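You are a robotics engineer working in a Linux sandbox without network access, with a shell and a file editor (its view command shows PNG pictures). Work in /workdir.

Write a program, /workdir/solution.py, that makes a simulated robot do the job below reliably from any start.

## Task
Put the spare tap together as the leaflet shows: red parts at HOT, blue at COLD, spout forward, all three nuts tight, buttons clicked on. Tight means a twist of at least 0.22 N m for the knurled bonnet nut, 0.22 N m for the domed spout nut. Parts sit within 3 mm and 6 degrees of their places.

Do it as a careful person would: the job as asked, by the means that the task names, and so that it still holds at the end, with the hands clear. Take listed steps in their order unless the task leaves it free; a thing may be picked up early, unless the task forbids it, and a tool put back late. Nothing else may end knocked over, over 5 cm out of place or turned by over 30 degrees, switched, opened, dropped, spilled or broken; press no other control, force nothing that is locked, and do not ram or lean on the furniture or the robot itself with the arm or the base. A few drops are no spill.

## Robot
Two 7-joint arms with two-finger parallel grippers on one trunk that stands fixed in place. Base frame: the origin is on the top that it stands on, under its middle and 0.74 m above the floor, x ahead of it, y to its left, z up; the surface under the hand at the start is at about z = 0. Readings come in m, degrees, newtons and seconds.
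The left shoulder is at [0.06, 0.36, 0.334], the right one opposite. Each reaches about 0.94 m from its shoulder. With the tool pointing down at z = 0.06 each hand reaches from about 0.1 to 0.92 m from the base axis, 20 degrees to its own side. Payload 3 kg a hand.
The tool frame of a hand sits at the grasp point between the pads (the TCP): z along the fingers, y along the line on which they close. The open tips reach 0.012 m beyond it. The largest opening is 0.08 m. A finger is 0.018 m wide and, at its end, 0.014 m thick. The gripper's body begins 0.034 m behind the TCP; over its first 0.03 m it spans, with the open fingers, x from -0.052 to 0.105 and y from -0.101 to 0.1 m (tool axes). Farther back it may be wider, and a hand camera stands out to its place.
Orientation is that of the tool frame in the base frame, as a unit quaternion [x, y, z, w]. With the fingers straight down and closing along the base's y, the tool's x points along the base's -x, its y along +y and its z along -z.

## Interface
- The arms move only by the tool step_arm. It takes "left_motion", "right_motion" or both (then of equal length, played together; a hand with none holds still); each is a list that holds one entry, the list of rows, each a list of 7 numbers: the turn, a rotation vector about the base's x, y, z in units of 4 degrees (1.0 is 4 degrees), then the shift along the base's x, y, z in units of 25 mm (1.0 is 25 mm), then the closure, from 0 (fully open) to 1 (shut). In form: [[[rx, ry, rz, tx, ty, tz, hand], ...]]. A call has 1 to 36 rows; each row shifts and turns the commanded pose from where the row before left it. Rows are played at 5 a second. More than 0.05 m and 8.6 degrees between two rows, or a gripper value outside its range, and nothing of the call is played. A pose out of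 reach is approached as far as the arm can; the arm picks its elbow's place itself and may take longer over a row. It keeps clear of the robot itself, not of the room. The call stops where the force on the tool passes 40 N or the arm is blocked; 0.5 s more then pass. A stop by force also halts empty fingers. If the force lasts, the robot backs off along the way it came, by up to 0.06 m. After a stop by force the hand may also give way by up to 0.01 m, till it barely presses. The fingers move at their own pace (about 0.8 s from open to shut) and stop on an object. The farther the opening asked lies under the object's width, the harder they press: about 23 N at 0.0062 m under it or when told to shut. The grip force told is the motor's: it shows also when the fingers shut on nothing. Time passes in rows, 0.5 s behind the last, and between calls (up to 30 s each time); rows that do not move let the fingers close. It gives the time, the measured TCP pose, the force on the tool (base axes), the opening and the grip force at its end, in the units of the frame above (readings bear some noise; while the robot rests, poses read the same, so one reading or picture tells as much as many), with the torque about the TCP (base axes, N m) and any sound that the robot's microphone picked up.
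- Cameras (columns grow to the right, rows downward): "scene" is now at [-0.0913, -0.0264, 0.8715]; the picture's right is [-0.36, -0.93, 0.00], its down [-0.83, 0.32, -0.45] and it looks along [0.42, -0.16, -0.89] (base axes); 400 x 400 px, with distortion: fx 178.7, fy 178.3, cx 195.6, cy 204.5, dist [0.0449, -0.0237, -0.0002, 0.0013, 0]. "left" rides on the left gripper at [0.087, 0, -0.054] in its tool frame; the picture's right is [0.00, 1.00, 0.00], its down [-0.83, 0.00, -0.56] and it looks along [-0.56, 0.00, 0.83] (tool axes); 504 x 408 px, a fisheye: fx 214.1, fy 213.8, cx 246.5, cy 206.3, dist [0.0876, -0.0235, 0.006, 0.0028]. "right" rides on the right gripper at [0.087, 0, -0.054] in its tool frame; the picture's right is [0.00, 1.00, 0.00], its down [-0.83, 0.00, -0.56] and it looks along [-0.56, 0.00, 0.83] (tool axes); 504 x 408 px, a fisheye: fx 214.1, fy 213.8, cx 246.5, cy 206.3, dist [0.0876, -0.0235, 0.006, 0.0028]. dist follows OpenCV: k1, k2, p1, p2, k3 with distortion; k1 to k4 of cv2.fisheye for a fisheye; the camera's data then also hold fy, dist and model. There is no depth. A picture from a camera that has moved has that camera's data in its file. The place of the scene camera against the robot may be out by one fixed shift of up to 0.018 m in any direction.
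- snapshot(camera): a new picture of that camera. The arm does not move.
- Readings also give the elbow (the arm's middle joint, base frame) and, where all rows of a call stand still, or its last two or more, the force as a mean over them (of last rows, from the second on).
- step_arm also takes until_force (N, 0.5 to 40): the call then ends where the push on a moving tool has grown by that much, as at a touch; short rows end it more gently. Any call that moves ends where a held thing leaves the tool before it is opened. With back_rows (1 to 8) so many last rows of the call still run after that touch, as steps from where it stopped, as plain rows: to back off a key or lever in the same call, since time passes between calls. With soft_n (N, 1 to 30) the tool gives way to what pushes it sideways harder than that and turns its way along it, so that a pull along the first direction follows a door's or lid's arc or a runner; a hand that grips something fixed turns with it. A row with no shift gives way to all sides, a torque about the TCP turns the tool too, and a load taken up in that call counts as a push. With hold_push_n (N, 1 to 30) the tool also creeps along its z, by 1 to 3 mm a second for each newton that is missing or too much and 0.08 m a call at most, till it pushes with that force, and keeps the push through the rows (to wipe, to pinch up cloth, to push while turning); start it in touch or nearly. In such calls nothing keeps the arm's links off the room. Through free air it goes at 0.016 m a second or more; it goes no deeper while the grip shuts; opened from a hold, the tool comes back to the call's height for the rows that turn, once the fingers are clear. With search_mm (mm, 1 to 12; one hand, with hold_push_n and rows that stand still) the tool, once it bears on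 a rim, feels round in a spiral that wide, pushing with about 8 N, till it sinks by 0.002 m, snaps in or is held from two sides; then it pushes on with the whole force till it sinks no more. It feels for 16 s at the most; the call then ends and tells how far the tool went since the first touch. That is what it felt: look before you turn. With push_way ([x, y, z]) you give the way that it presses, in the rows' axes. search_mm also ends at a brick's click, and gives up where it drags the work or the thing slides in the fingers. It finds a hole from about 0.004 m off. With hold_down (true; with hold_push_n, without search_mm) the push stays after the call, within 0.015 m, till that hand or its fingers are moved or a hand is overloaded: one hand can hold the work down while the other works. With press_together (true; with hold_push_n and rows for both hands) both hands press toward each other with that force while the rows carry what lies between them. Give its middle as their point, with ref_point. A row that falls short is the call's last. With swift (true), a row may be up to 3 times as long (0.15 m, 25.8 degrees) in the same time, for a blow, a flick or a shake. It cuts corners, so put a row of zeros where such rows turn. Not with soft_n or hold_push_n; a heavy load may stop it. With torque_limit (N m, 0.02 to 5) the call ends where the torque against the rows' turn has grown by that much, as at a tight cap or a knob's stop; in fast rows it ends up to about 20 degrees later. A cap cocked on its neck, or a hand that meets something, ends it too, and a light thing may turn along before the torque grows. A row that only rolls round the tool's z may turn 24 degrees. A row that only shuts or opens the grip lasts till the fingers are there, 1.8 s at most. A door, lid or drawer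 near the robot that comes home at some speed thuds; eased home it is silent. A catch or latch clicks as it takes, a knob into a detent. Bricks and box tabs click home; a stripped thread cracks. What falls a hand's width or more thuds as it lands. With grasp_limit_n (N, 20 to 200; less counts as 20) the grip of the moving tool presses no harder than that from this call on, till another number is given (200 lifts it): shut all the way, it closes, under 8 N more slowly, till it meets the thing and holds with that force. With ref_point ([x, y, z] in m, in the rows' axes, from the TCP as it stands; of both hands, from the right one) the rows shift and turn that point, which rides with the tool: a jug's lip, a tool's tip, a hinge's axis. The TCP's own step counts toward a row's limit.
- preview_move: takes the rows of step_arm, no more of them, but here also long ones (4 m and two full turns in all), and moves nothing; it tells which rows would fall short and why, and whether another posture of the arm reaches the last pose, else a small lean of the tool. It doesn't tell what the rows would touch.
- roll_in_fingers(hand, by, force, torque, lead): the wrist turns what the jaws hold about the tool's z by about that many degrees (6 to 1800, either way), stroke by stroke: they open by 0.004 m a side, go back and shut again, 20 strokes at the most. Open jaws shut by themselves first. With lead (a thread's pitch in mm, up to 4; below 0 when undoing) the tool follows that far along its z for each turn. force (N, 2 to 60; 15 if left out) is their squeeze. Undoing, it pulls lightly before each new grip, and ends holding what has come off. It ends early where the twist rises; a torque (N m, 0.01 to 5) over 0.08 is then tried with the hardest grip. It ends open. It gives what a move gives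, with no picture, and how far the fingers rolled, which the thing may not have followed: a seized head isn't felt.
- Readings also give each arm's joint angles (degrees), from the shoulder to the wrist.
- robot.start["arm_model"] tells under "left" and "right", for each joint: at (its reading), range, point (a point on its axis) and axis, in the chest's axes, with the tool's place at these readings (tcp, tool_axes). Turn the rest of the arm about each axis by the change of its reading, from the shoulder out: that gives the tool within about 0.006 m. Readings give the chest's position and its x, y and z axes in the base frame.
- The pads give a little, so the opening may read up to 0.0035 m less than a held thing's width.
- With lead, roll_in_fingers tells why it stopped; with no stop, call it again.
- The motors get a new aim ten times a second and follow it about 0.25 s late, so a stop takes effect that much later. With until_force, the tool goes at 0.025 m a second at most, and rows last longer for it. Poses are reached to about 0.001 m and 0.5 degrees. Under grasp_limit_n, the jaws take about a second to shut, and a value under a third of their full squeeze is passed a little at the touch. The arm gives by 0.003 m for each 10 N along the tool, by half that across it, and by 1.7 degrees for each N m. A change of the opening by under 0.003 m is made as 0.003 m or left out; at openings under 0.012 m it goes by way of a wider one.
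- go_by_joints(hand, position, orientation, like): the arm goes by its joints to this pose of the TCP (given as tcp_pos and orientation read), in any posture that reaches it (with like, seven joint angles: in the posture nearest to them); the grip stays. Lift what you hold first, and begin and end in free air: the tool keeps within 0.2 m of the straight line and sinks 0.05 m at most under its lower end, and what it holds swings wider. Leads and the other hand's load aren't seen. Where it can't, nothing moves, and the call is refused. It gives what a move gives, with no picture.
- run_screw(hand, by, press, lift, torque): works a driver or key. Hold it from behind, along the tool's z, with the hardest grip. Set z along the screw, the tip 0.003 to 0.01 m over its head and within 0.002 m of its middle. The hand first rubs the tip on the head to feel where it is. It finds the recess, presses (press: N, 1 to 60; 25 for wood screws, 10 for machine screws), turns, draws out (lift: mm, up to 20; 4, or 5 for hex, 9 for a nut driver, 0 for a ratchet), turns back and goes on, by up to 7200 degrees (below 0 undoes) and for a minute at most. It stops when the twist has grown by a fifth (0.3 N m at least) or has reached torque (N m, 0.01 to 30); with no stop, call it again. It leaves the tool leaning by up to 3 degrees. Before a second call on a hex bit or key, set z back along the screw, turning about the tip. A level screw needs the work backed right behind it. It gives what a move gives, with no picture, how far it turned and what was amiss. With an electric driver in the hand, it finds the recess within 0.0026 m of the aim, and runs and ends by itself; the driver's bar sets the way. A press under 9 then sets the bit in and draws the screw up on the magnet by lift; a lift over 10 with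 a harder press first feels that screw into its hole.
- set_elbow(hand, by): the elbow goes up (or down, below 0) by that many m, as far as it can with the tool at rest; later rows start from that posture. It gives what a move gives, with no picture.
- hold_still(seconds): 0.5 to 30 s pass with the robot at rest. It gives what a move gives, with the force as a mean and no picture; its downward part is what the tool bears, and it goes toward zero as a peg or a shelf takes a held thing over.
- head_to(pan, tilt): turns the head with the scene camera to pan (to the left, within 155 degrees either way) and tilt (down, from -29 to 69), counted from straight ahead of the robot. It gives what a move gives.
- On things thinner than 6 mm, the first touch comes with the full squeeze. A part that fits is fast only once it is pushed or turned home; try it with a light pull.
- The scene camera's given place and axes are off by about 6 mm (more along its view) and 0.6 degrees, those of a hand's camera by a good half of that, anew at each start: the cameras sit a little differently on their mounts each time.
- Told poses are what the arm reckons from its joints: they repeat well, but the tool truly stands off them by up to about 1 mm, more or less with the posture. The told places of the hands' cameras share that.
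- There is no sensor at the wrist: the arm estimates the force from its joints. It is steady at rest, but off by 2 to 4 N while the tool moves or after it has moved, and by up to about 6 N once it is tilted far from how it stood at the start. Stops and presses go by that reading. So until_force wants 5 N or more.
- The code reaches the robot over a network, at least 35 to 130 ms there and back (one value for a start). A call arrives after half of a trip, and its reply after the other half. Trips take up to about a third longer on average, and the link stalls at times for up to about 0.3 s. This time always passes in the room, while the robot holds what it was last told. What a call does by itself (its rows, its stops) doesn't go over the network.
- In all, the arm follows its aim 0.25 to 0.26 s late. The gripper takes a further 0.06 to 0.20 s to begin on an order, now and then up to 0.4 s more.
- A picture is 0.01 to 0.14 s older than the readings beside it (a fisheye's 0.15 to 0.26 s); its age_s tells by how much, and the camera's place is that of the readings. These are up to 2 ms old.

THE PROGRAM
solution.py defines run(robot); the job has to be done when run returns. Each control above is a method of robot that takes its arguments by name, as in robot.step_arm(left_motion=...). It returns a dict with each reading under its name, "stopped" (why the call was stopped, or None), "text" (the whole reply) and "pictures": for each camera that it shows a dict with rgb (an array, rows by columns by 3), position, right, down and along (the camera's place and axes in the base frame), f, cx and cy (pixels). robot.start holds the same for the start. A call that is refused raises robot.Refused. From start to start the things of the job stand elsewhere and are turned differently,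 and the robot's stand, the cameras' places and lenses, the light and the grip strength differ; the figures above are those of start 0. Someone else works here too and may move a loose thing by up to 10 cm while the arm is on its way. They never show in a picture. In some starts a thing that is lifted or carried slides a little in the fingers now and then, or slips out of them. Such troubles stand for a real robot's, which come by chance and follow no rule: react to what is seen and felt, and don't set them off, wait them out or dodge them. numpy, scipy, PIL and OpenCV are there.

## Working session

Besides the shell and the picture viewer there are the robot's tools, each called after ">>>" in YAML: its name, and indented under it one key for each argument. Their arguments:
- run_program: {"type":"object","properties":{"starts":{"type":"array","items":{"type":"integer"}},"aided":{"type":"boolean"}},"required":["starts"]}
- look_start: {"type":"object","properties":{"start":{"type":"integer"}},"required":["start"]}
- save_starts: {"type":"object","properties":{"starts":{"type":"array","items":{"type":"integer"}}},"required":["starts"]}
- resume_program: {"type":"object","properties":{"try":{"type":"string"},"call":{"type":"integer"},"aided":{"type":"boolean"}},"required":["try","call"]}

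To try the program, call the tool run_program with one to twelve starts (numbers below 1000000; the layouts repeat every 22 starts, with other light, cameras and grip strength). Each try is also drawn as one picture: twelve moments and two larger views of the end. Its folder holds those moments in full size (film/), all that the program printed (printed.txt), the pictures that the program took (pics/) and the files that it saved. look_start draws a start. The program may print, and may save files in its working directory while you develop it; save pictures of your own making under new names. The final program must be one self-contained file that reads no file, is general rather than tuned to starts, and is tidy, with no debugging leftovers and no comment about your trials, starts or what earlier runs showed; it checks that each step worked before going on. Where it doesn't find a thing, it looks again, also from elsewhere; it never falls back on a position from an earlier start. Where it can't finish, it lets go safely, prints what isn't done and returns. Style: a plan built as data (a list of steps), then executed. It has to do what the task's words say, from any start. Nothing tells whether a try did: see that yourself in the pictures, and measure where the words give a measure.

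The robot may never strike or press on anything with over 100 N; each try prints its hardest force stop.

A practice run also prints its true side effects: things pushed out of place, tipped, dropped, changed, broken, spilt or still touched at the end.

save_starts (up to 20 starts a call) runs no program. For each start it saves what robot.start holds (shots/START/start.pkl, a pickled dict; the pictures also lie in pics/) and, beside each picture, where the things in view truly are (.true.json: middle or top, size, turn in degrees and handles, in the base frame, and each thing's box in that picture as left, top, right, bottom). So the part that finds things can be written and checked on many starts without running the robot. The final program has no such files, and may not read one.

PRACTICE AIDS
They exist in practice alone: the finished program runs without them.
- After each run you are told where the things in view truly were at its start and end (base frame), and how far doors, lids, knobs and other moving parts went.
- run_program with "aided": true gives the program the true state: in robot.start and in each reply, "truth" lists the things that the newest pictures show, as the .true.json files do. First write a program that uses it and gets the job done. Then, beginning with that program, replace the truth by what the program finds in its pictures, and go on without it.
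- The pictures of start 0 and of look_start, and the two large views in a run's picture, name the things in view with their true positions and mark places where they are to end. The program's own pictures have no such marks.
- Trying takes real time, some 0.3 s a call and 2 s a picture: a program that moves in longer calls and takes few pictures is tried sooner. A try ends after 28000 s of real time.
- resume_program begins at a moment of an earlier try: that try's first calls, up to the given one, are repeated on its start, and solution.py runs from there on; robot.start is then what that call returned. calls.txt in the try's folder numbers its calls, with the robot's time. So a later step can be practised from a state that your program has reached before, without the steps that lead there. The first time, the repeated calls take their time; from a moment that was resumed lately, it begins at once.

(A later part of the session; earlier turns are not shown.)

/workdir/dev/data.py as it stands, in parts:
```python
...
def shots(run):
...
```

```bash
cd /workdir; grep -n -B3 -A4 "SHOVE\|c71" runs/050_start57/calls.log | grep -v preview | cut -d- -f2- | cut -c1-200; grep -B6 "met something" runs/050_start57/calls.log | cut -c1-200; grep -n "def hand_boxes" -A16 src/b_view.py
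```

```text
## [207 315s]   close rubber seat [ 142.4 -267.5] right lean50 0.79 moved [-0.4  0.1] true-est [-0.1  0.4  0. ] tilt 0/0
208 316 come_down r 2 rz0 dz0.0 c0.73  [ 150.8 -264.7   60.9] F [-0.7  0.7  2.1] Tz0.29 op21.7 gf0  
209 318 come_down r 10 rz0 dz-40.0 c0.73 {'until_force': 8} [ 150.5 -264.5   20.8] F [-0.2  1.7  2.7] Tz0.34 op21.7 gf0  
202:## [209 318s]   c71  unsuited
210 319 take r 1 rz0 dz0.0 c0.73  [ 150.5 -264.5   20.9] F [-0.2  1.7  2.7] Tz0.34 op21.7 gf0  
211 320 take r 1 rz0 dz0.0 c1.00 {'grasp_limit_n': 20} [ 150.7 -264.5   21.1] F [0.4 1.4 3.2] Tz0.20 op12.3 gf21  
212 321 take r 2 rz0 dz0.0 c1.00  [ 150.6 -264.5   21.1] F [0.3 1.6 3.1] Tz0.21 op12.3 gf21  
213 322 take r 2 rz0 dz4.0 c1.00  [ 150.5 -264.4   24.6] F [-0.9  0.9  1.6] Tz0.17 op12.0 gf21  
-
## [291 473s]   close rubber seat [ 140.8 -268.2] right lean54 0.80 moved [-0.2  0.4] true-est [-0.6 -0.2  0. ] tilt 0/0
292 474 come_down r 2 rz0 dz0.0 c0.00  [ 160.6 -221.6   66.2] F [-1.3  0.7  2.8] Tz0.14 op79.8 gf0  
293 477 come_down r 10 rz0 dz-40.0 c0.00 {'until_force': 8} [ 159.7 -220.7   26.5] F [0.  0.6 2.9] Tz0.22 op79.8 gf0  
278:## [293 477s]   c18 SHOVE unsuited
294 484 carry_out r 33 rz0 dz0.0 c0.00 {'hold_push_n': 6, 'push_way': [0, 0, -1]} [ 212.  -168.6   16.3] F [-2.  -1.4  4.6] Tz0.19 op79.5 gf0  
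295 486 carry_out r 6 rz0 dz50.0 c0.00  [ 212.9 -168.6   65.1] F [-1.   1.4 -0.7] Tz0.30 op79.8 gf0  
## [295 486s]   scan [ 193.  -215.5    5.3]
297 490 scan r 18 rz45 dz78.1 c0.00  [ 154.9 -223.3  144.3] F [-0.7 -0.1  1.7] Tz0.27 op79.8 gf0  
-
## [339 553s]   close rubber seat [ 140.8 -268.8] left lean45 0.82 moved [-0.7  0.7] true-est [-0.2  0.1  0. ] tilt 0/0
340 554 come_down l 2 rz-0 dz-0.4 c0.00  [ 146.1 -218.9   67.1] F [ 0.5 -1.8  0.2] Tz-0.08 op80.0 gf0  
341 557 come_down l 10 rz0 dz-40.0 c0.00 {'until_force': 8} [ 146.4 -218.9   26.9] F [ 1.  -1.3  1.2] Tz0.02 op80.0 gf0  
322:## [341 557s]   c19 SHOVE unsuited
342 564 carry_out l 33 rz0 dz0.0 c0.00 {'hold_push_n': 6, 'push_way': [0, 0, -1]} [ 208.5 -182.8   14.9] F [-6.9 -4.1  2.1] Tz-0.13 op80.0 gf0  
343 566 carry_out l 6 rz0 dz50.0 c0.00  [ 211.  -181.    62.9] F [ 0.5 -1.2 -1.8] Tz-0.08 op80.0 gf0  
## [343 566s]   scan [ 204.3 -231.1    5.3]
345 574 scan l 36 rz62 dz281.9 c0.00  [311.6 640.9 345.9] F [ 0.6 -1.5  1.8] Tz-0.09 op80.0 gf0  
-
## [390 659s]   close rubber seat [ 140.1 -268.1] right lean45 0.76 moved [-0.1 -0.5] true-est [0.1 0.6 0. ] tilt 0/0
391 660 come_down r 2 rz0 dz0.0 c0.00  [ 155.5 -201.7   66.7] F [-0.4  0.4  2.1] Tz0.23 op79.8 gf0  
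392 663 come_down r 12 rz0 dz-40.0 c0.00 {'until_force': 8} [ 145.2 -218.3   27.6] F [0.6 2.8 3.3] Tz0.33 op79.8 gf0  
367:## [392 663s]   c28 SHOVE unsuited
393 669 carry_out r 25 rz0 dz0.0 c0.00 {'hold_push_n': 6, 'push_way': [0, 0, -1]} [ 179.3 -184.3   20. ] F [-2.5  1.   2.2] Tz0.35 op79.8 gf0  
394 671 carry_out r 6 rz0 dz50.0 c0.00  [ 178.9 -184.3   69.6] F [-1.1  1.8  1.7] Tz0.25 op79.8 gf0  
## [394 671s]   scan [ 174.6 -233.9    5.3]
396 674 scan r 16 rz-30 dz73.2 c0.00  [ 272.2 -249.9  142.9] F [-1.9  1.7  0.5] Tz0.12 op79.8 gf0  
126 201 come_down r 23 rz89 dz-99.5 c0.65  [ 384.2 -282.2   55.2] F [0.5 1.7 0.6] Tz0.09 op27.8 gf0  
127 202 look_closely r 1 rz0 dz0.0 c0.65  [ 384.1 -282.7   55.3] F [0.4 1.8 0.9] Tz0.07 op27.8 gf0  
128 snapshot {'camera': 'right'} []
## [128 202s]   close blue button [ 379.4 -283.1] right lean10 None
129 203 come_down r 2 rz0 dz0.0 c0.65  [ 384.1 -282.7   55.3] F [0.4 1.8 0.8] Tz0.07 op27.8 gf0  
130 204 come_down r 11 rz0 dz-40.0 c0.65 {'until_force': 8} [ 382.5 -282.3   41.2] F [0.1 1.  3. ] Tz0.18 op27.5 gf0 ['stopped in row 6 (right hand): the force on the tool changed'] 
## [130 204s] TROUBLE the hand met something over the blue button @ carry_out>clear_the_way>move_aside>take>come_down
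7:def hand_boxes(opening):
8-    """The hand as boxes in the tool frame: (low corner, high corner)."""
9-    gap = opening / 2 / MM
10-    boxes = [((-23, -103, -70), (23, 103, -34)), ((-32, -103, -108), (32, 103, -60)),
11-             ((-54, -18, -80), (-28, 18, -42)), ((72, -15, -83), (108, 15, -46)),
12-             ((28, -6, -100), (75, 6, -66)), ((-47, -47, -215), (47, 47, -108)),
13-             ((-25, -92, -152), (25, 92, -108))]
14-    for near, far, low, high, half in ((0, 15, -8, 12, 9.5), (4, 21, -18, -6, 10), (10, 27, -34, -16, 11)):
15-        boxes.append(((-half, gap + near, low), (half, gap + far, high)))
16-        boxes.append(((-half, -gap - far, low), (half, -gap - near, high)))
17-    return np.array(boxes, float) * MM
18-
19-
20-def box_points(low, high, spacing):
21-    axes = [np.linspace(a, b, int(np.ceil((b - a) / spacing)) + 1) for a, b in zip(low, high)]
22-    grid = np.stack(np.meshgrid(*axes, indexing="ij"), -1)
23-    skin = np.ones(grid.shape[:3], bool)
```

View /workdir/runs/050_start57/film.png

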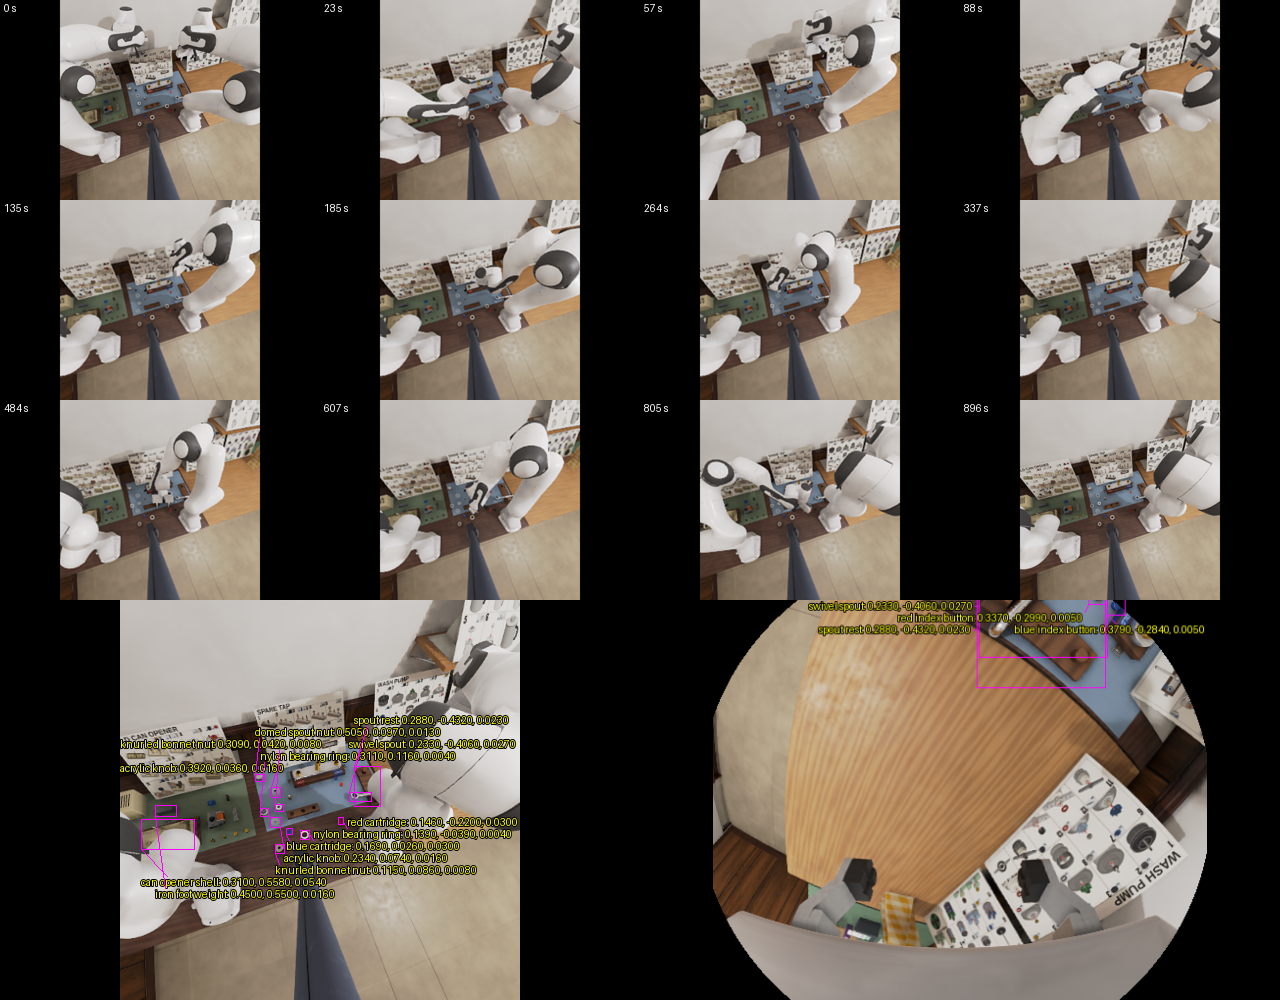

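```bash
cd /workdir/dev; sed -n 58,100p fake.py | cut -c1-260; sed -n '/^214 /,/^219 /p' ../runs/050_start57/calls.log | cut -c1-170; cat > t95.py <<'EOF'
from t64 import *
V=shots('050_start57')
W=[v for v in V if v.tag=='look_twice' or v.tag=='look_closely']
print([(v.n,v.tag) for v in V if 100<v.n<215])
pick=[v for v in V if v.n in (113,114,115,128,207,205)][:3]
cv2.imwrite('/tmp/a.png',np.hstack([v.rgb.clip(0,255).astype(np.uint8)[::-1,::-1] for v in pick])[...,::-1])
EOF
python t95.py
```

```text
    b.loose=[Sighting(BYNAME[n],Pose(p,R),sc) for n,p,R,sc in st['loose']]; b.fitted=[]; b.upset=set(); b.false_alarms=[]; b.old_edges={}; b.top=st.get('top',TABLE.xy[...,1]>-.55); b.inspected=[]
    return f
def picture(f):
    b=f.bench; h=b.relief().grown[0.0]; im=cv2.applyColorMap((np.sqrt(h.clip(0,.15)/.15)*255).astype(np.uint8),cv2.COLORMAP_VIRIDIS)[...,::-1].copy()
    im[(b.clutter>.5)&(h<=0)]=(130,60,60); im=im[::-1,::-1].copy()
    for x in b.loose:
        i,j=TABLE.cells(x.pose.p); cv2.putText(im,x.kind.name.split()[-1][:4]+'%d'%(x.score*10),(im.shape[1]-int(j)-14,im.shape[0]-int(i)-8),0,.36,(255,255,255),1)
    return im[60:]
def resume(run,step):
    import glob,re
    d=glob.glob(f'/workdir/runs/{run}*')[0]; s=int(d.split('start')[-1])%22
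    f=F(Fake(pickle.load(open(f'/workdir/shots/{s}/start.pkl','rb')))); f.helper,f.worker=f.arms; f.sweep()
    st=pickle.load(open(f'{d}/state{step}.pkl','rb')); N=lambda L:[Sighting(BYNAME[n],Pose(p,R),sc) for n,p,R,sc in L]
    b=f.bench=Bench.__new__(Bench); b.tap=Pose(*st['tap']); b.fixtures=st['fixtures'].astype(np.float32); b.clutter=st['clutter'].astype(np.float32)
    b.upset=set(); b.false_alarms=[]; b.old_edges={}; b.top=st['top']; b.shown=st['shown'].astype(np.float32); b.inspected=st['inspected']; f.assembled=[s.placed(b.tap) for s in PLAN if s.by!='swivel']; b.loose,b.fitted=N(st['loose']),N(st['fitted'])
    return f
if __name__=='__main__':
  for s in map(int,sys.argv[1:]):
    f=setup(s); print('START',s,end=': ')
    t0=time.time()
    for a,st in [(f.find_all,PLAN)]+[(f.carry_out,st) for st in PLAN]:
        if not f.insist(a,st): print('FAILED',end=''); f.worker.held=f.helper.held=None
        print(end='|')
    print(' %.0fs'%(time.time()-t0),flush=True)
214 324 take r 5 rz0 dz36.0 c1.00  [ 150.2 -264.5   60.5] F [-0.8  0.2  0.3] Tz0.18 op12.0 gf21  
## [214 324s] TROUBLE the rubber seat is not between the fingers as it should be @ carry_out>fetch>take>check_grip
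215 326  l 3 rz0 dz0.0 c0.66  [240.4 671.9 359.1] F [-0.7 -0.3  0.9] Tz-0.04 op27.8 gf0  
216 327  r 3 rz0 dz0.0 c1.00  [ 150.3 -264.5   60.5] F [-0.7  0.2  0.4] Tz0.18 op12.0 gf21  
217 328  r 1 rz0 dz0.0 c0.66  [ 150.2 -264.5   60.4] F [-0.8  0.2  0.4] Tz0.19 op27.0 gf0  
218 330  r 6 rz0 dz50.0 c0.66  [ 153.8 -260.7  110.4] F [-0.8  1.   0.7] Tz0.23 op27.0 gf0  
220 337  r 34 rz-83 dz249.4 c0.66  [ 240.5 -672.3  359.9] F [-0.1  1.5 -0.3] Tz0.13 op27.0 gf0  
221 set_elbow {'hand': 'right', 'by': 0.3} []
222 set_elbow {'hand': 'right', 'by': 0.3} []
## [222 339s]   scan [ 142.1 -267.4   45.3]
224 346 scan r 34 rz120 dz-216.7 c0.00  [ 169.4 -170.1  143.1] F [0.3 1.7 1.5] Tz0.24 op79.8 gf0  
225 347 scan r 1 rz0 dz0.0 c0.00  [ 169.5 -170.2  143.1] F [0.3 1.7 1.5] Tz0.24 op79.8 gf0  
226 snapshot {'camera': 'right'} []
228 352 scan r 20 rz-60 dz0.0 c0.00  [ 227.4 -312.2  142.5] F [ 0.5 -0.6  1.2] Tz0.16 op79.8 gf0  
229 352 scan r 1 rz0 dz0.0 c0.00  [ 227.3 -312.1  142.6] F [ 0.5 -0.6  1.2] Tz0.17 op79.8 gf0  
230 snapshot {'camera': 'right'} []
232 359 examine r 23 rz-61 dz216.8 c0.00  [ 239.5 -671.7  359.8] F [-0.9  3.1 -0.6] Tz0.10 op79.8 gf0  
233 set_elbow {'hand': 'right', 'by': 0.3} []
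234 set_elbow {'hand': 'right', 'by': 0.3} []
236 369 examine l 36 rz-27 dz-150.8 c0.00  [ 406.9 -173.6  207.6] F [0.4 0.1 0.8] Tz0.03 op80.0 gf0  
237 372 examine l 11 rz-4 dz-146.0 c0.00  [ 255.1 -285.9   62. ] F [0.5 0.  1.6] Tz-0.08 op80.0 gf0  
238 set_elbow {'hand': 'left', 'by': 0.3} []
239 set_elbow {'hand': 'left', 'by': 0.3} []
240 374 examine l 1 rz0 dz0.0 c0.00  [ 255.1 -285.8   61.9] F [-0.8 -0.5  0.5] Tz-0.07 op80.0 gf0  
241 snapshot {'camera': 'left'} []
243 383 examine l 36 rz23 dz256.0 c0.00  [446.3 562.2 316.9] F [-0.6 -1.4 -0.2] Tz-0.06 op80.0 gf0  
244 386 examine l 12 rz8 dz43.1 c0.00  [240.7 671.5 360. ] F [ 0.8 -1.5 -0.1] Tz-0.16 op80.0 gf0  
245 set_elbow {'hand': 'left', 'by': 0.3} []
247 390 examine r 13 rz1 dz-326.5 c0.00  [ 204.4 -552.    33.5] F [-0.5  0.9 -0.4] Tz0.14 op79.8 gf0  
248 391 examine r 1 rz0 dz0.0 c0.00  [ 204.3 -552.    33.7] F [-0.5  0.9 -0.4] Tz0.14 op79.8 gf0  
249 snapshot {'camera': 'right'} []
251 395 examine r 19 rz30 dz60.0 c0.00  [ 196.4 -439.7   93. ] F [-2.2  0.4  1.7] Tz0.19 op79.8 gf0  
252 396 examine r 1 rz0 dz0.0 c0.00  [ 196.4 -439.7   93.1] F [-2.2  0.4  1.8] Tz0.20 op79.8 gf0  
253 snapshot {'camera': 'right'} []
## [253 396s]   scan [ 188.6 -423.9    8.7]
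255 399 scan r 5 rz-30 dz50.0 c0.00  [ 169.  -512.1  143.3] F [-1.2  1.8  0. ] Tz0.01 op79.8 gf0  
256 400 scan r 1 rz0 dz0.0 c0.00  [ 169.  -512.2  143.3] F [-1.1  1.8  0. ] Tz-0.02 op79.8 gf0  
257 snapshot {'camera': 'right'} []
259 403 scan r 14 rz30 dz0.0 c0.00  [ 286.5 -439.6  143.1] F [-0.5  1.7  1.4] Tz0.15 op79.8 gf0  
260 404 scan r 1 rz0 dz0.0 c0.00  [ 286.5 -439.8  143.3] F [-0.7  1.9  1.3] Tz0.15 op79.8 gf0  
261 snapshot {'camera': 'right'} []
## [261 404s]   examined rubber seat 0.32 [ 188.6 -423.9    8.7] -> None
## [261 404s]   traced rubber seat [ 142.1 -267.4   40. ] [(0.84, array([ 141., -270.,    5.]), False)] truly [(array([ 140., -268.,    6.]), 0)] 
## [261 404s] STEP 1 rubber seat at COLD
263 412 examine r 26 rz60 dz-110.0 c0.00  [ 269.2 -252.7   32.1] F [0.3 2.  1.6] Tz0.30 op79.8 gf0  
264 412 examine r 1 rz0 dz0.0 c0.00  [ 269.2 -252.7   32.2] F [0.3 2.  1.6] Tz0.30 op79.8 gf0  
265 snapshot {'camera': 'right'} []
267 417 examine r 20 rz0 dz11.7 c0.00  [ 189.3 -140.4   44. ] F [0.6 2.6 1.7] Tz0.22 op79.8 gf0  
268 418 examine r 1 rz0 dz0.0 c0.00  [ 189.5 -140.5   44. ] F [0.5 2.5 1.8] Tz0.21 op79.8 gf0  
269 snapshot {'camera': 'right'} []
271 424 examine r 29 rz-91 dz315.2 c0.00  [ 239.4 -671.5  357.7] F [-0.5  1.5  0.2] Tz0.09 op79.8 gf0  
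272 set_elbow {'hand': 'right', 'by': 0.3} []
273 set_elbow {'hand': 'right', 'by': 0.3} []
275 434 examine l 36 rz-56 dz-162.1 c0.00  [ 313.2 -197.7  198. ] F [ 0.7 -1.3  1.3] Tz-0.06 op80.0 gf0  
276 435 examine l 8 rz-7 dz-93.0 c0.00  [ 215.3 -252.6  184.5] F [ 0.1 -0.7  0.4] Tz-0.05 op80.0 gf0  
278 437 examine l 4 rz-2 dz-62.2 c0.00  [ 197.5 -270.   123. ] F [-0.9  0.1  0.2] Tz-0.02 op80.0 gf0  
279 set_elbow {'hand': 'left', 'by': 0.3} []
280 set_elbow {'hand': 'left', 'by': 0.3} []
281 440 examine l 1 rz0 dz0.0 c0.00  [ 197.6 -270.   123. ] F [-1.   0.2  0.2] Tz-0.02 op80.0 gf0  
282 snapshot {'camera': 'left'} []
## [282 440s]   examined rubber seat 0.84 [ 141.2 -269.3    5.3] -> 0.69 true-est [-0.8  0.2  0. ] tilt 0/0
284 461 come_down l 36 rz51 dz208.9 c0.00  [371.2 614.9 332.7] F [ 1.  -0.3 -0.4] Tz-0.19 op80.0 gf0  
285 464 come_down l 8 rz9 dz28.1 c0.00  [240.1 671.2 361. ] F [ 2.4 -1.8  0.1] Tz-0.04 op80.0 gf0  
286 set_elbow {'hand': 'left', 'by': 0.3} []
287 set_elbow {'hand': 'left', 'by': 0.3} []
289 472 come_down r 32 rz55 dz-291.3 c0.00  [ 160.6 -221.6   66.1] F [-1.3  0.6  2.8] Tz0.14 op79.8 gf0  
290 473 look_closely r 1 rz0 dz0.0 c0.00  [ 160.6 -221.6   66.2] F [-1.3  0.7  2.7] Tz0.13 op79.8 gf0  
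291 snapshot {'camera': 'right'} []
## [291 473s]   close rubber seat [ 140.8 -268.2] right lean54 0.80 moved [-0.2  0.4] true-est [-0.6 -0.2  0. ] tilt 0/0
292 474 come_down r 2 rz0 dz0.0 c0.00  [ 160.6 -221.6   66.2] F [-1.3  0.7  2.8] Tz0.14 op79.8 gf0  
293 477 come_down r 10 rz0 dz-40.0 c0.00 {'until_force': 8} [ 159.7 -220.7   26.5] F [0.  0.6 2.9] Tz0.22 op79.8 gf0  
## [293 477s]   c18 SHOVE unsuited
294 484 carry_out r 33 rz0 dz0.0 c0.00 {'hold_push_n': 6, 'push_way': [0, 0, -1]} [ 212.  -168.6   16.3] F [-2.  -1.4  4.6] Tz0.19 op79.5 gf0  
295 486 carry_out r 6 rz0 dz50.0 c0.00  [ 212.9 -168.6   65.1] F [-1.   1.4 -0.7] Tz0.30 op79.8 gf0  
## [295 486s]   scan [ 193.  -215.5    5.3]
297 490 scan r 18 rz45 dz78.1 c0.00  [ 154.9 -223.3  144.3] F [-0.7 -0.1  1.7] Tz0.27 op79.8 gf0  
298 set_elbow {'hand': 'right', 'by': 0.3} []
299 492 scan r 1 rz0 dz0.0 c0.00  [ 154.9 -223.4  144.1] F [-0.4  0.   1.3] Tz0.19 op79.8 gf0  
300 snapshot {'camera': 'right'} []
302 495 scan r 13 rz-30 dz-0.9 c0.00  [ 278.6 -259.6  142.7] F [-0.7 -0.4  2.5] Tz0.07 op79.8 gf0  
303 496 scan r 1 rz0 dz0.0 c0.00  [ 278.6 -259.7  142.8] F [-0.6 -0.3  2.5] Tz0.09 op79.8 gf0  
304 snapshot {'camera': 'right'} []
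306 499 scan r 13 rz30 dz0.0 c0.00  [ 233.  -129.5  142.8] F [0.3 1.6 2.4] Tz0.31 op79.8 gf0  
307 500 scan r 1 rz0 dz0.0 c0.00  [ 233.1 -129.5  143. ] F [0.3 1.5 2.5] Tz0.30 op79.8 gf0  
308 snapshot {'camera': 'right'} []
310 506 examine r 15 rz-0 dz-110.0 c0.00  [ 268.7 -252.2   33. ] F [0.  0.6 1.7] Tz0.21 op79.8 gf0  
311 506 examine r 1 rz0 dz0.0 c0.00  [ 268.5 -252.2   33.1] F [-0.1  0.6  1.7] Tz0.21 op79.8 gf0  
312 snapshot {'camera': 'right'} []
314 511 examine r 20 rz0 dz11.7 c0.00  [ 189.3 -139.7   44.4] F [-0.6  0.9  2. ] Tz0.20 op79.8 gf0  
315 512 examine r 1 rz0 dz0.0 c0.00  [ 189.3 -139.8   44.5] F [-0.6  0.9  2.1] Tz0.20 op79.8 gf0  
316 snapshot {'camera': 'right'} []
318 518 examine r 29 rz-91 dz315.2 c0.00  [ 239.4 -671.2  357.7] F [ 0.4 -0.3  1.2] Tz0.17 op79.8 gf0  
319 set_elbow {'hand': 'right', 'by': 0.3} []
320 set_elbow {'hand': 'right', 'by': 0.3} []
322 528 examine l 36 rz-54 dz-169.7 c0.00  [ 329.9 -192.4  191.3] F [0.5 0.1 0. ] Tz0.02 op80.0 gf0  
323 530 examine l 7 rz-6 dz-68.9 c0.00  [ 196.7 -268.2  122.4] F [ 0.4 -2.   1.5] Tz-0.09 op80.0 gf0  
324 set_elbow {'hand': 'left', 'by': 0.3} []
325 set_elbow {'hand': 'left', 'by': 0.3} []
326 533 examine l 1 rz0 dz0.0 c0.00  [ 196.8 -268.2  122.5] F [ 0.4 -1.9  1.6] Tz-0.08 op80.0 gf0  
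327 snapshot {'camera': 'left'} []
## [327 533s]   examined rubber seat 0.86 [ 140.6 -268.8    5.3] -> 0.80 true-est [-0.8  0.8  0. ] tilt 0/0
329 549 come_down l 12 rz-0 dz-55.7 c0.00  [ 146.3 -219.8   66.8] F [ 0.2 -1.1  0.5] Tz0.13 op80.0 gf0  
330 set_elbow {'hand': 'left', 'by': 0.3} []
331 set_elbow {'hand': 'left', 'by': 0.3} []
332 preview_move {} ["left hand would fall short: row 2, 3 (row 2: the arm would meet the robot's body; short by 0.011 m and 0.0 degrees; no clear posture reaches the las
333 preview_move {} ["left hand would fall short: row 3, 4 (row 3: the arm would meet the robot's body; short by 0.011 m and 0.0 degrees; no clear posture reaches the las
334 preview_move {} ["left hand would fall short: row 4, 5 (row 4: the arm would meet the robot's body; short by 0.011 m and 0.0 degrees; no clear posture reaches the las
335 preview_move {} ["left hand would fall short: row 3 (row 3: the arm would meet the robot's body; short by 0.016 m and 0.0 degrees; no clear posture reaches the last p
336 preview_move {} ["left hand would fall short: row 4 (row 4: the arm would meet the robot's body; short by 0.016 m and 0.0 degrees; no clear posture reaches the last p
337 preview_move {} ["left hand would fall short: row 5 (row 5: the arm would meet the robot's body; short by 0.016 m and 0.0 degrees; no clear posture reaches the last p
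338 553 look_closely l 1 rz0 dz0.0 c0.00  [ 146.8 -219.9   67.1] F [ 0.3 -1.1  0. ] Tz-0.06 op80.0 gf0  
339 snapshot {'camera': 'left'} []
## [339 553s]   close rubber seat [ 140.8 -268.8] left lean45 0.82 moved [-0.7  0.7] true-est [-0.2  0.1  0. ] tilt 0/0
340 554 come_down l 2 rz-0 dz-0.4 c0.00  [ 146.1 -218.9   67.1] F [ 0.5 -1.8  0.2] Tz-0.08 op80.0 gf0  
341 557 come_down l 10 rz0 dz-40.0 c0.00 {'until_force': 8} [ 146.4 -218.9   26.9] F [ 1.  -1.3  1.2] Tz0.02 op80.0 gf0  
## [341 557s]   c19 SHOVE unsuited
342 564 carry_out l 33 rz0 dz0.0 c0.00 {'hold_push_n': 6, 'push_way': [0, 0, -1]} [ 208.5 -182.8   14.9] F [-6.9 -4.1  2.1] Tz-0.13 op80.0 gf0  
343 566 carry_out l 6 rz0 dz50.0 c0.00  [ 211.  -181.    62.9] F [ 0.5 -1.2 -1.8] Tz-0.08 op80.0 gf0  
## [343 566s]   scan [ 204.3 -231.1    5.3]
345 574 scan l 36 rz62 dz281.9 c0.00  [311.6 640.9 345.9] F [ 0.6 -1.5  1.8] Tz-0.09 op80.0 gf0  
346 575 scan l 5 rz5 dz15.2 c0.00  [239.6 671.3 361.7] F [ 0.2 -1.4  0.4] Tz-0.15 op80.0 gf0  
347 set_elbow {'hand': 'left', 'by': 0.3} []
348 set_elbow {'hand': 'left', 'by': 0.3} []
350 583 scan r 26 rz119 dz-203.3 c0.00  [ 244.8 -251.3  155.8] F [0.2 2.1 1.2] Tz0.26 op79.8 gf0  
351 set_elbow {'hand': 'right', 'by': 0.3} []
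352 585 scan r 1 rz0 dz0.0 c0.00  [ 244.8 -251.3  155.7] F [0.2 2.2 0.7] Tz0.22 op79.8 gf0  
353 snapshot {'camera': 'right'} []
355 587 scan r 5 rz-0 dz-12.4 c0.00  [ 274.3 -158.   143.2] F [-0.2  0.3  0.8] Tz0.16 op79.8 gf0  
356 588 scan r 1 rz0 dz0.0 c0.00  [ 274.2 -158.1  143.1] F [-0.2  0.2  0.9] Tz0.16 op79.8 gf0  
357 snapshot {'camera': 'right'} []
359 591 scan r 12 rz30 dz-0.0 c0.00  [ 138.2 -174.9  143.6] F [-0.3  1.4  0.4] Tz0.15 op79.8 gf0  
360 set_elbow {'hand': 'right', 'by': 0.3} []
361 set_elbow {'hand': 'right', 'by': 0.3} []
362 593 scan r 1 rz0 dz0.0 c0.00  [ 138.2 -175.   143.6] F [-0.2  1.5  0.4] Tz0.15 op79.8 gf0  
363 snapshot {'camera': 'right'} []
365 601 examine r 25 rz-60 dz-110.4 c0.00  [ 269.  -251.4   33.4] F [-0.6  0.8  0.6] Tz0.26 op79.8 gf0  
366 602 examine r 1 rz0 dz0.0 c0.00  [ 268.8 -251.4   33.5] F [-0.5  0.8  0.6] Tz0.26 op79.8 gf0  
367 snapshot {'camera': 'right'} []
369 606 examine r 20 rz0 dz11.7 c0.00  [ 189.  -139.2   45.4] F [0.5 2.2 2.7] Tz0.15 op79.8 gf0  
370 607 examine r 1 rz0 dz0.0 c0.00  [ 189.  -139.3   45.5] F [0.5 2.1 2.7] Tz0.16 op79.8 gf0  
371 snapshot {'camera': 'right'} []
373 614 examine r 29 rz-91 dz315.2 c0.00  [ 239.3 -671.9  359.7] F [ 0.1  1.1 -0.3] Tz0.19 op79.8 gf0  
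374 set_elbow {'hand': 'right', 'by': 0.3} []
375 set_elbow {'hand': 'right', 'by': 0.3} []
376 preview_move {} ["left hand would fall short: row 21, 22 (row 21: the arm would meet the robot's body; short by 0.019 m and 1.0 degrees; no clear posture reaches the 
378 624 examine l 36 rz-54 dz-170.5 c0.00  [ 329.7 -191.3  191.5] F [-0.6 -0.8  0.4] Tz-0.20 op80.0 gf0  
379 626 examine l 7 rz-6 dz-68.9 c0.00  [ 199.2 -266.6  123.6] F [-1.4 -0.4  2.1] Tz-0.11 op80.0 gf0  
380 set_elbow {'hand': 'left', 'by': 0.3} []
381 set_elbow {'hand': 'left', 'by': 0.3} []
382 628 examine l 1 rz0 dz0.0 c0.00  [ 199.3 -266.5  123.7] F [-1.4 -0.2  2.1] Tz-0.10 op80.0 gf0  
383 snapshot {'camera': 'left'} []
## [383 628s]   examined rubber seat 0.87 [ 140.2 -267.5    5.3] -> 0.79 true-est [-0.1  0.1  0. ] tilt 0/0
385 650 come_down l 36 rz51 dz208.4 c0.00  [371.  614.9 334. ] F [ 0.  -0.8  0. ] Tz-0.03 op80.0 gf0  
386 652 come_down l 8 rz9 dz26.0 c0.00  [239.9 672.1 360.2] F [ 1.3 -1.2  0.2] Tz-0.11 op80.0 gf0  
388 658 come_down r 31 rz66 dz-292.8 c0.00  [ 153.5 -204.8   66.5] F [-0.1  0.3  2.3] Tz0.21 op79.8 gf0  
389 659 look_closely r 1 rz0 dz0.0 c0.00  [ 153.5 -204.8   66.6] F [-0.1  0.3  2.3] Tz0.21 op79.8 gf0  
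390 snapshot {'camera': 'right'} []
## [390 659s]   close rubber seat [ 140.1 -268.1] right lean45 0.76 moved [-0.1 -0.5] true-est [0.1 0.6 0. ] tilt 0/0
391 660 come_down r 2 rz0 dz0.0 c0.00  [ 155.5 -201.7   66.7] F [-0.4  0.4  2.1] Tz0.23 op79.8 gf0  
392 663 come_down r 12 rz0 dz-40.0 c0.00 {'until_force': 8} [ 145.2 -218.3   27.6] F [0.6 2.8 3.3] Tz0.33 op79.8 gf0  
## [392 663s]   c28 SHOVE unsuited
393 669 carry_out r 25 rz0 dz0.0 c0.00 {'hold_push_n': 6, 'push_way': [0, 0, -1]} [ 179.3 -184.3   20. ] F [-2.5  1.   2.2] Tz0.35 op79.8 gf0  
394 671 carry_out r 6 rz0 dz50.0 c0.00  [ 178.9 -184.3   69.6] F [-1.1  1.8  1.7] Tz0.25 op79.8 gf0  
## [394 671s]   scan [ 174.6 -233.9    5.3]
396 674 scan r 16 rz-30 dz73.2 c0.00  [ 272.2 -249.9  142.9] F [-1.9  1.7  0.5] Tz0.12 op79.8 gf0  
397 675 scan r 1 rz0 dz0.0 c0.00  [ 272.1 -249.8  142.9] F [-1.9  1.6  0.7] Tz0.10 op79.8 gf0  
398 snapshot {'camera': 'right'} []
400 681 scan r 26 rz90 dz0.0 c0.00  [ 154.9 -145.   143.1] F [0.  1.6 1.9] Tz0.29 op79.8 gf0  
401 set_elbow {'hand': 'right', 'by': 0.3} []
402 set_elbow {'hand': 'right', 'by': 0.3} []
403 684 scan r 1 rz0 dz0.0 c0.00  [ 155. -145.  143.] F [0.  1.6 1.9] Tz0.30 op79.8 gf0  
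404 snapshot {'camera': 'right'} []
406 691 scan r 35 rz-120 dz216.9 c0.00  [ 240.  -672.2  360.6] F [1.4 0.6 1.5] Tz0.24 op79.8 gf0  
408 699 scan l 36 rz-53 dz-154.4 c0.00  [ 385.8 -172.3  204.5] F [ 0.2 -0.2  1.6] Tz-0.02 op80.0 gf0  
409 701 scan l 8 rz-9 dz-50.7 c0.00  [ 228.7 -279.4  182.9] F [-0.1 -0.9 -0.8] Tz-0.12 op80.0 gf0  
410 preview_move {} ['left hand would fall short: row 1, 2, 3, 4, 5, 6, 7 (row 1: the arm would meet the other arm; short by 0.008 m and 4.0 degrees; no clear posture rea
412 703 scan l 3 rz-1 dz-10.6 c0.00  [ 216.7 -294.4  172.6] F [ 0.  -1.1  1.3] Tz-0.03 op80.0 gf0  
413 set_elbow {'hand': 'left', 'by': 0.3} []
414 set_elbow {'hand': 'left', 'by': 0.3} []
415 705 scan l 1 rz0 dz0.0 c0.00  [ 216.3 -294.3  172.5] F [-0.2 -0.9  1.2] Tz0.02 op80.0 gf0  
416 snapshot {'camera': 'left'} []
418 716 examine l 36 rz52 dz160.7 c0.00  [366.8 622.1 334.4] F [ 0.8 -0.6 -0.8] Tz-0.01 op80.0 gf0  
419 718 examine l 8 rz9 dz25.6 c0.00  [240.4 672.1 360. ] F [ 0.5 -1.4  0.3] Tz0.05 op80.0 gf0  
420 set_elbow {'hand': 'left', 'by': 0.3} []
421 set_elbow {'hand': 'left', 'by': 0.3} []
423 726 examine r 32 rz90 dz-326.8 c0.00  [ 269.5 -251.1   32.2] F [-0.6  0.4  2.6] Tz0.28 op79.8 gf0  
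424 set_elbow {'hand': 'right', 'by': 0.3} []
425 set_elbow {'hand': 'right', 'by': 0.3} []
426 729 examine r 1 rz0 dz0.0 c0.00  [ 269.6 -251.1   32.4] F [-0.6  0.4  2.6] Tz0.27 op79.8 gf0  
427 snapshot {'camera': 'right'} []
429 734 examine r 20 rz0 dz12.4 c0.00  [ 189.5 -139.1   44.9] F [-0.7 -0.2  0.8] Tz0.25 op79.8 gf0  
430 734 examine r 1 rz0 dz0.0 c0.00  [ 189.6 -139.2   44.9] F [-0.7 -0.3  0.8] Tz0.26 op79.8 gf0  
431 snapshot {'camera': 'right'} []
433 741 examine r 29 rz-91 dz315.2 c0.00  [ 239.7 -672.   358.9] F [0.9 1.2 0.6] Tz0.10 op79.8 gf0  
434 preview_move {} ["left hand would fall short: row 21, 22 (row 21: the arm would meet the robot's body; short by 0.02 m and 1.0 degrees; no clear posture reaches the l
436 749 examine l 36 rz-54 dz-168.9 c0.00  [ 329.7 -191.3  190.3] F [-0.9  1.  -1. ] Tz0.00 op80.0 gf0  
437 751 examine l 7 rz-6 dz-68.8 c0.00  [ 199.3 -266.1  122.7] F [-0.7 -0.3  0. ] Tz-0.10 op80.0 gf0  
438 set_elbow {'hand': 'left', 'by': 0.3} []
439 set_elbow {'hand': 'left', 'by': 0.3} []
440 754 examine l 1 rz0 dz0.0 c0.00  [ 199.4 -266.   122.3] F [-0.2 -1.1 -0.2] Tz-0.06 op80.0 gf0  
441 snapshot {'camera': 'left'} []
## [441 754s]   examined rubber seat 0.87 [ 141.1 -267.3    5.3] -> 0.77 true-est [-0.1  0.1  0. ] tilt 0/0
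443 764 examine l 36 rz51 dz209.6 c0.00  [370.4 615.3 332.7] F [ 2.1 -1.6 -0.1] Tz-0.09 op80.0 gf0  
444 766 examine l 8 rz9 dz28.2 c0.00  [240.1 671.3 360.7] F [ 2.5 -2.1 -0.3] Tz-0.18 op80.0 gf0  
445 set_elbow {'hand': 'left', 'by': 0.3} []
446 set_elbow {'hand': 'left', 'by': 0.3} []
448 775 examine r 35 rz149 dz-315.2 c0.00  [355.4  -7.6  42.3] F [-0.9 -0.1  0.3] Tz0.22 op79.8 gf0  
449 set_elbow {'hand': 'right', 'by': 0.3} []
450 set_elbow {'hand': 'right', 'by': 0.3} []
451 778 examine r 1 rz0 dz0.0 c0.00  [355.6  -7.7  42.5] F [-0.6  0.8 -0.2] Tz0.22 op79.8 gf0  
452 snapshot {'camera': 'right'} []
454 782 examine r 18 rz30 dz2.2 c0.00  [227.1  85.1  44.2] F [0.2 2.5 0.4] Tz0.13 op79.8 gf0  
455 set_elbow {'hand': 'right', 'by': 0.3} []
456 set_elbow {'hand': 'right', 'by': 0.3} []
457 785 examine r 1 rz0 dz0.0 c0.00  [227.2  85.1  44.4] F [0.  2.7 0.2] Tz0.06 op79.8 gf0  
458 snapshot {'camera': 'right'} []
460 793 examine r 36 rz-163 dz298.7 c0.00  [ 304.3 -637.4  343.3] F [0.5 1.9 0.9] Tz0.19 op79.8 gf0  
461 794 examine r 5 rz-16 dz16.8 c0.00  [ 239.8 -671.2  360.2] F [0.9 2.1 0.4] Tz0.11 op79.8 gf0  
462 set_elbow {'hand': 'right', 'by': 0.3} []
463 set_elbow {'hand': 'right', 'by': 0.3} []
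465 805 examine l 36 rz-120 dz-298.3 c0.00  [ 193.7 -129.5   61.9] F [-1.2 -1.6  1.5] Tz-0.09 op80.0 gf0  
466 805 examine l 1 rz0 dz0.0 c0.00  [ 194.  -129.3   62.2] F [-1.3 -1.6  1.4] Tz-0.10 op80.0 gf0  
467 set_elbow {'hand': 'left', 'by': 0.3} []
468 set_elbow {'hand': 'left', 'by': 0.3} []
469 809 examine l 1 rz0 dz0.0 c0.00  [ 193.9 -129.5   62.1] F [-0.2 -1.4  0.4] Tz-0.08 op80.0 gf0  
470 snapshot {'camera': 'left'} []
472 817 examine l 36 rz120 dz297.9 c0.00  [239.6 671.4 361. ] F [ 0.2  0.5 -0.1] Tz-0.12 op80.0 gf0  
473 818 examine l 2 rz0 dz0.0 c0.00  [240.3 671.3 360.9] F [ 0.3  0.4 -0.1] Tz-0.11 op80.0 gf0  
474 set_elbow {'hand': 'left', 'by': 0.3} []
476 826 examine r 30 rz150 dz-298.1 c0.00  [255.2 -87.   62. ] F [0.1 0.  2.1] Tz0.24 op79.8 gf0  
477 set_elbow {'hand': 'right', 'by': 0.3} []
478 set_elbow {'hand': 'right', 'by': 0.3} []
479 829 examine r 1 rz0 dz0.0 c0.00  [255.3 -87.2  62.1] F [0.1 0.  2.1] Tz0.24 op79.8 gf0  
480 snapshot {'camera': 'right'} []
482 833 examine r 18 rz29 dz31.1 c0.00  [219.9 -36.2  93.6] F [-1.   2.3  0.7] Tz0.19 op79.8 gf0  
483 set_elbow {'hand': 'right', 'by': 0.3} []
484 836 examine r 1 rz0 dz0.0 c0.00  [219.5 -36.2  93.6] F [0.6 0.9 0.3] Tz-0.04 op79.8 gf0  
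485 snapshot {'camera': 'right'} []
## [485 836s]   examined rubber seat 0.78 [255.6 -63.6   5.3] -> 0.78 true-est [-114.6 -203.4    0. ] tilt 0/0
## [485 836s] TROUBLE no arm finds a way to the rubber seat @ carry_out>fetch>take>come_down
486 844  l 3 rz0 dz0.0 c0.00  [240.2 671.3 360.9] F [-1.  -0.4  1.3] Tz-0.10 op80.0 gf0  
487 845  r 3 rz0 dz0.0 c0.00  [219.5 -36.1  93.6] F [0.6 0.8 0.2] Tz-0.03 op79.8 gf0  
488 847  r 6 rz0 dz50.0 c0.00  [219.8 -35.7 143.4] F [ 0.5  2.2 -1.5] Tz0.04 op79.8 gf0  
490 855  r 36 rz-153 dz192.4 c0.00  [ 316.6 -612.8  336.1] F [-0.7  0.9  0.2] Tz0.14 op79.8 gf0  
491 856  r 7 rz-23 dz23.9 c0.00  [ 240.2 -672.   360.8] F [ 0.   1.5 -0.8] Tz0.19 op79.8 gf0  
492 set_elbow {'hand': 'right', 'by': 0.3} []
## [492 858s] STEP 1 rubber seat at COLD
## [492 858s] TROUBLE no arm finds a way to the rubber seat @ carry_out>fetch>take>come_down
493 865  l 3 rz0 dz0.0 c0.00  [240.5 672.1 361.1] F [-1.  -1.2  1. ] Tz-0.14 op80.0 gf0  
494 866  r 3 rz0 dz0.0 c0.00  [ 240.2 -672.   360.4] F [-0.8  0.9 -0.6] Tz0.14 op79.8 gf0  
## [494 866s] STEP 1 rubber seat at COLD
## [494 866s] TROUBLE no arm finds a way to the rubber seat @ carry_out>fetch>take>come_down
495 872  l 3 rz0 dz0.0 c0.00  [240.5 672.1 361.1] F [-1.1 -1.3  1. ] Tz-0.15 op80.0 gf0  
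496 873  r 3 rz0 dz0.0 c0.00  [ 240.2 -672.   360.4] F [-0.8  0.9 -0.6] Tz0.13 op79.8 gf0  
## [496 873s] STEP 1 rubber seat at COLD
## [496 873s] TROUBLE no arm finds a way to the rubber seat @ carry_out>fetch>take>come_down
497 880  l 3 rz0 dz0.0 c0.00  [240.5 672.1 361.1] F [-1.2 -1.3  0.8] Tz-0.15 op80.0 gf0  
498 882  r 3 rz0 dz0.0 c0.00  [ 240.2 -672.   360.4] F [-0.8  0.8 -0.6] Tz0.15 op79.8 gf0  
## [498 882s] STEP 1 rubber seat at COLD
## [498 882s] TROUBLE no arm finds a way to the rubber seat @ carry_out>fetch>take>come_down
499 888  l 3 rz0 dz0.0 c0.00  [240.5 672.1 361.1] F [-1.2 -1.1  0.9] Tz-0.13 op80.0 gf0  
500 889  r 3 rz0 dz0.0 c0.00  [ 240.2 -672.   360.4] F [-0.8  0.8 -0.6] Tz0.14 op79.8 gf0  
## [500 889s] STEP 1 rubber seat at COLD
## [500 889s] TROUBLE no arm finds a way to the rubber seat @ carry_out>fetch>take>come_down
501 895  l 3 rz0 dz0.0 c0.00  [240.5 672.1 361.1] F [-1.1 -1.3  0.9] Tz-0.15 op80.0 gf0  
502 896  r 3 rz0 dz0.0 c0.00  [ 240.2 -672.   360.4] F [-0.8  0.8 -0.6] Tz0.14 op79.8 gf0  
## [502 896s] end
[(103, 'scan'), (107, 'scan'), (112, 'look_closely'), (116, 'scan'), (120, 'scan'), (124, 'scan'), (128, 'look_closely'), (142, 'look_closely'), (145, 'look_closely'), (154, 'carry_out'), (169, 'look_closely'), (172, 'look_closely'), (181, 'carry_out'), (187, 'sight_port'), (190, 'sight_port'), (196, 'confirm'), (207, 'look_closely')]
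```

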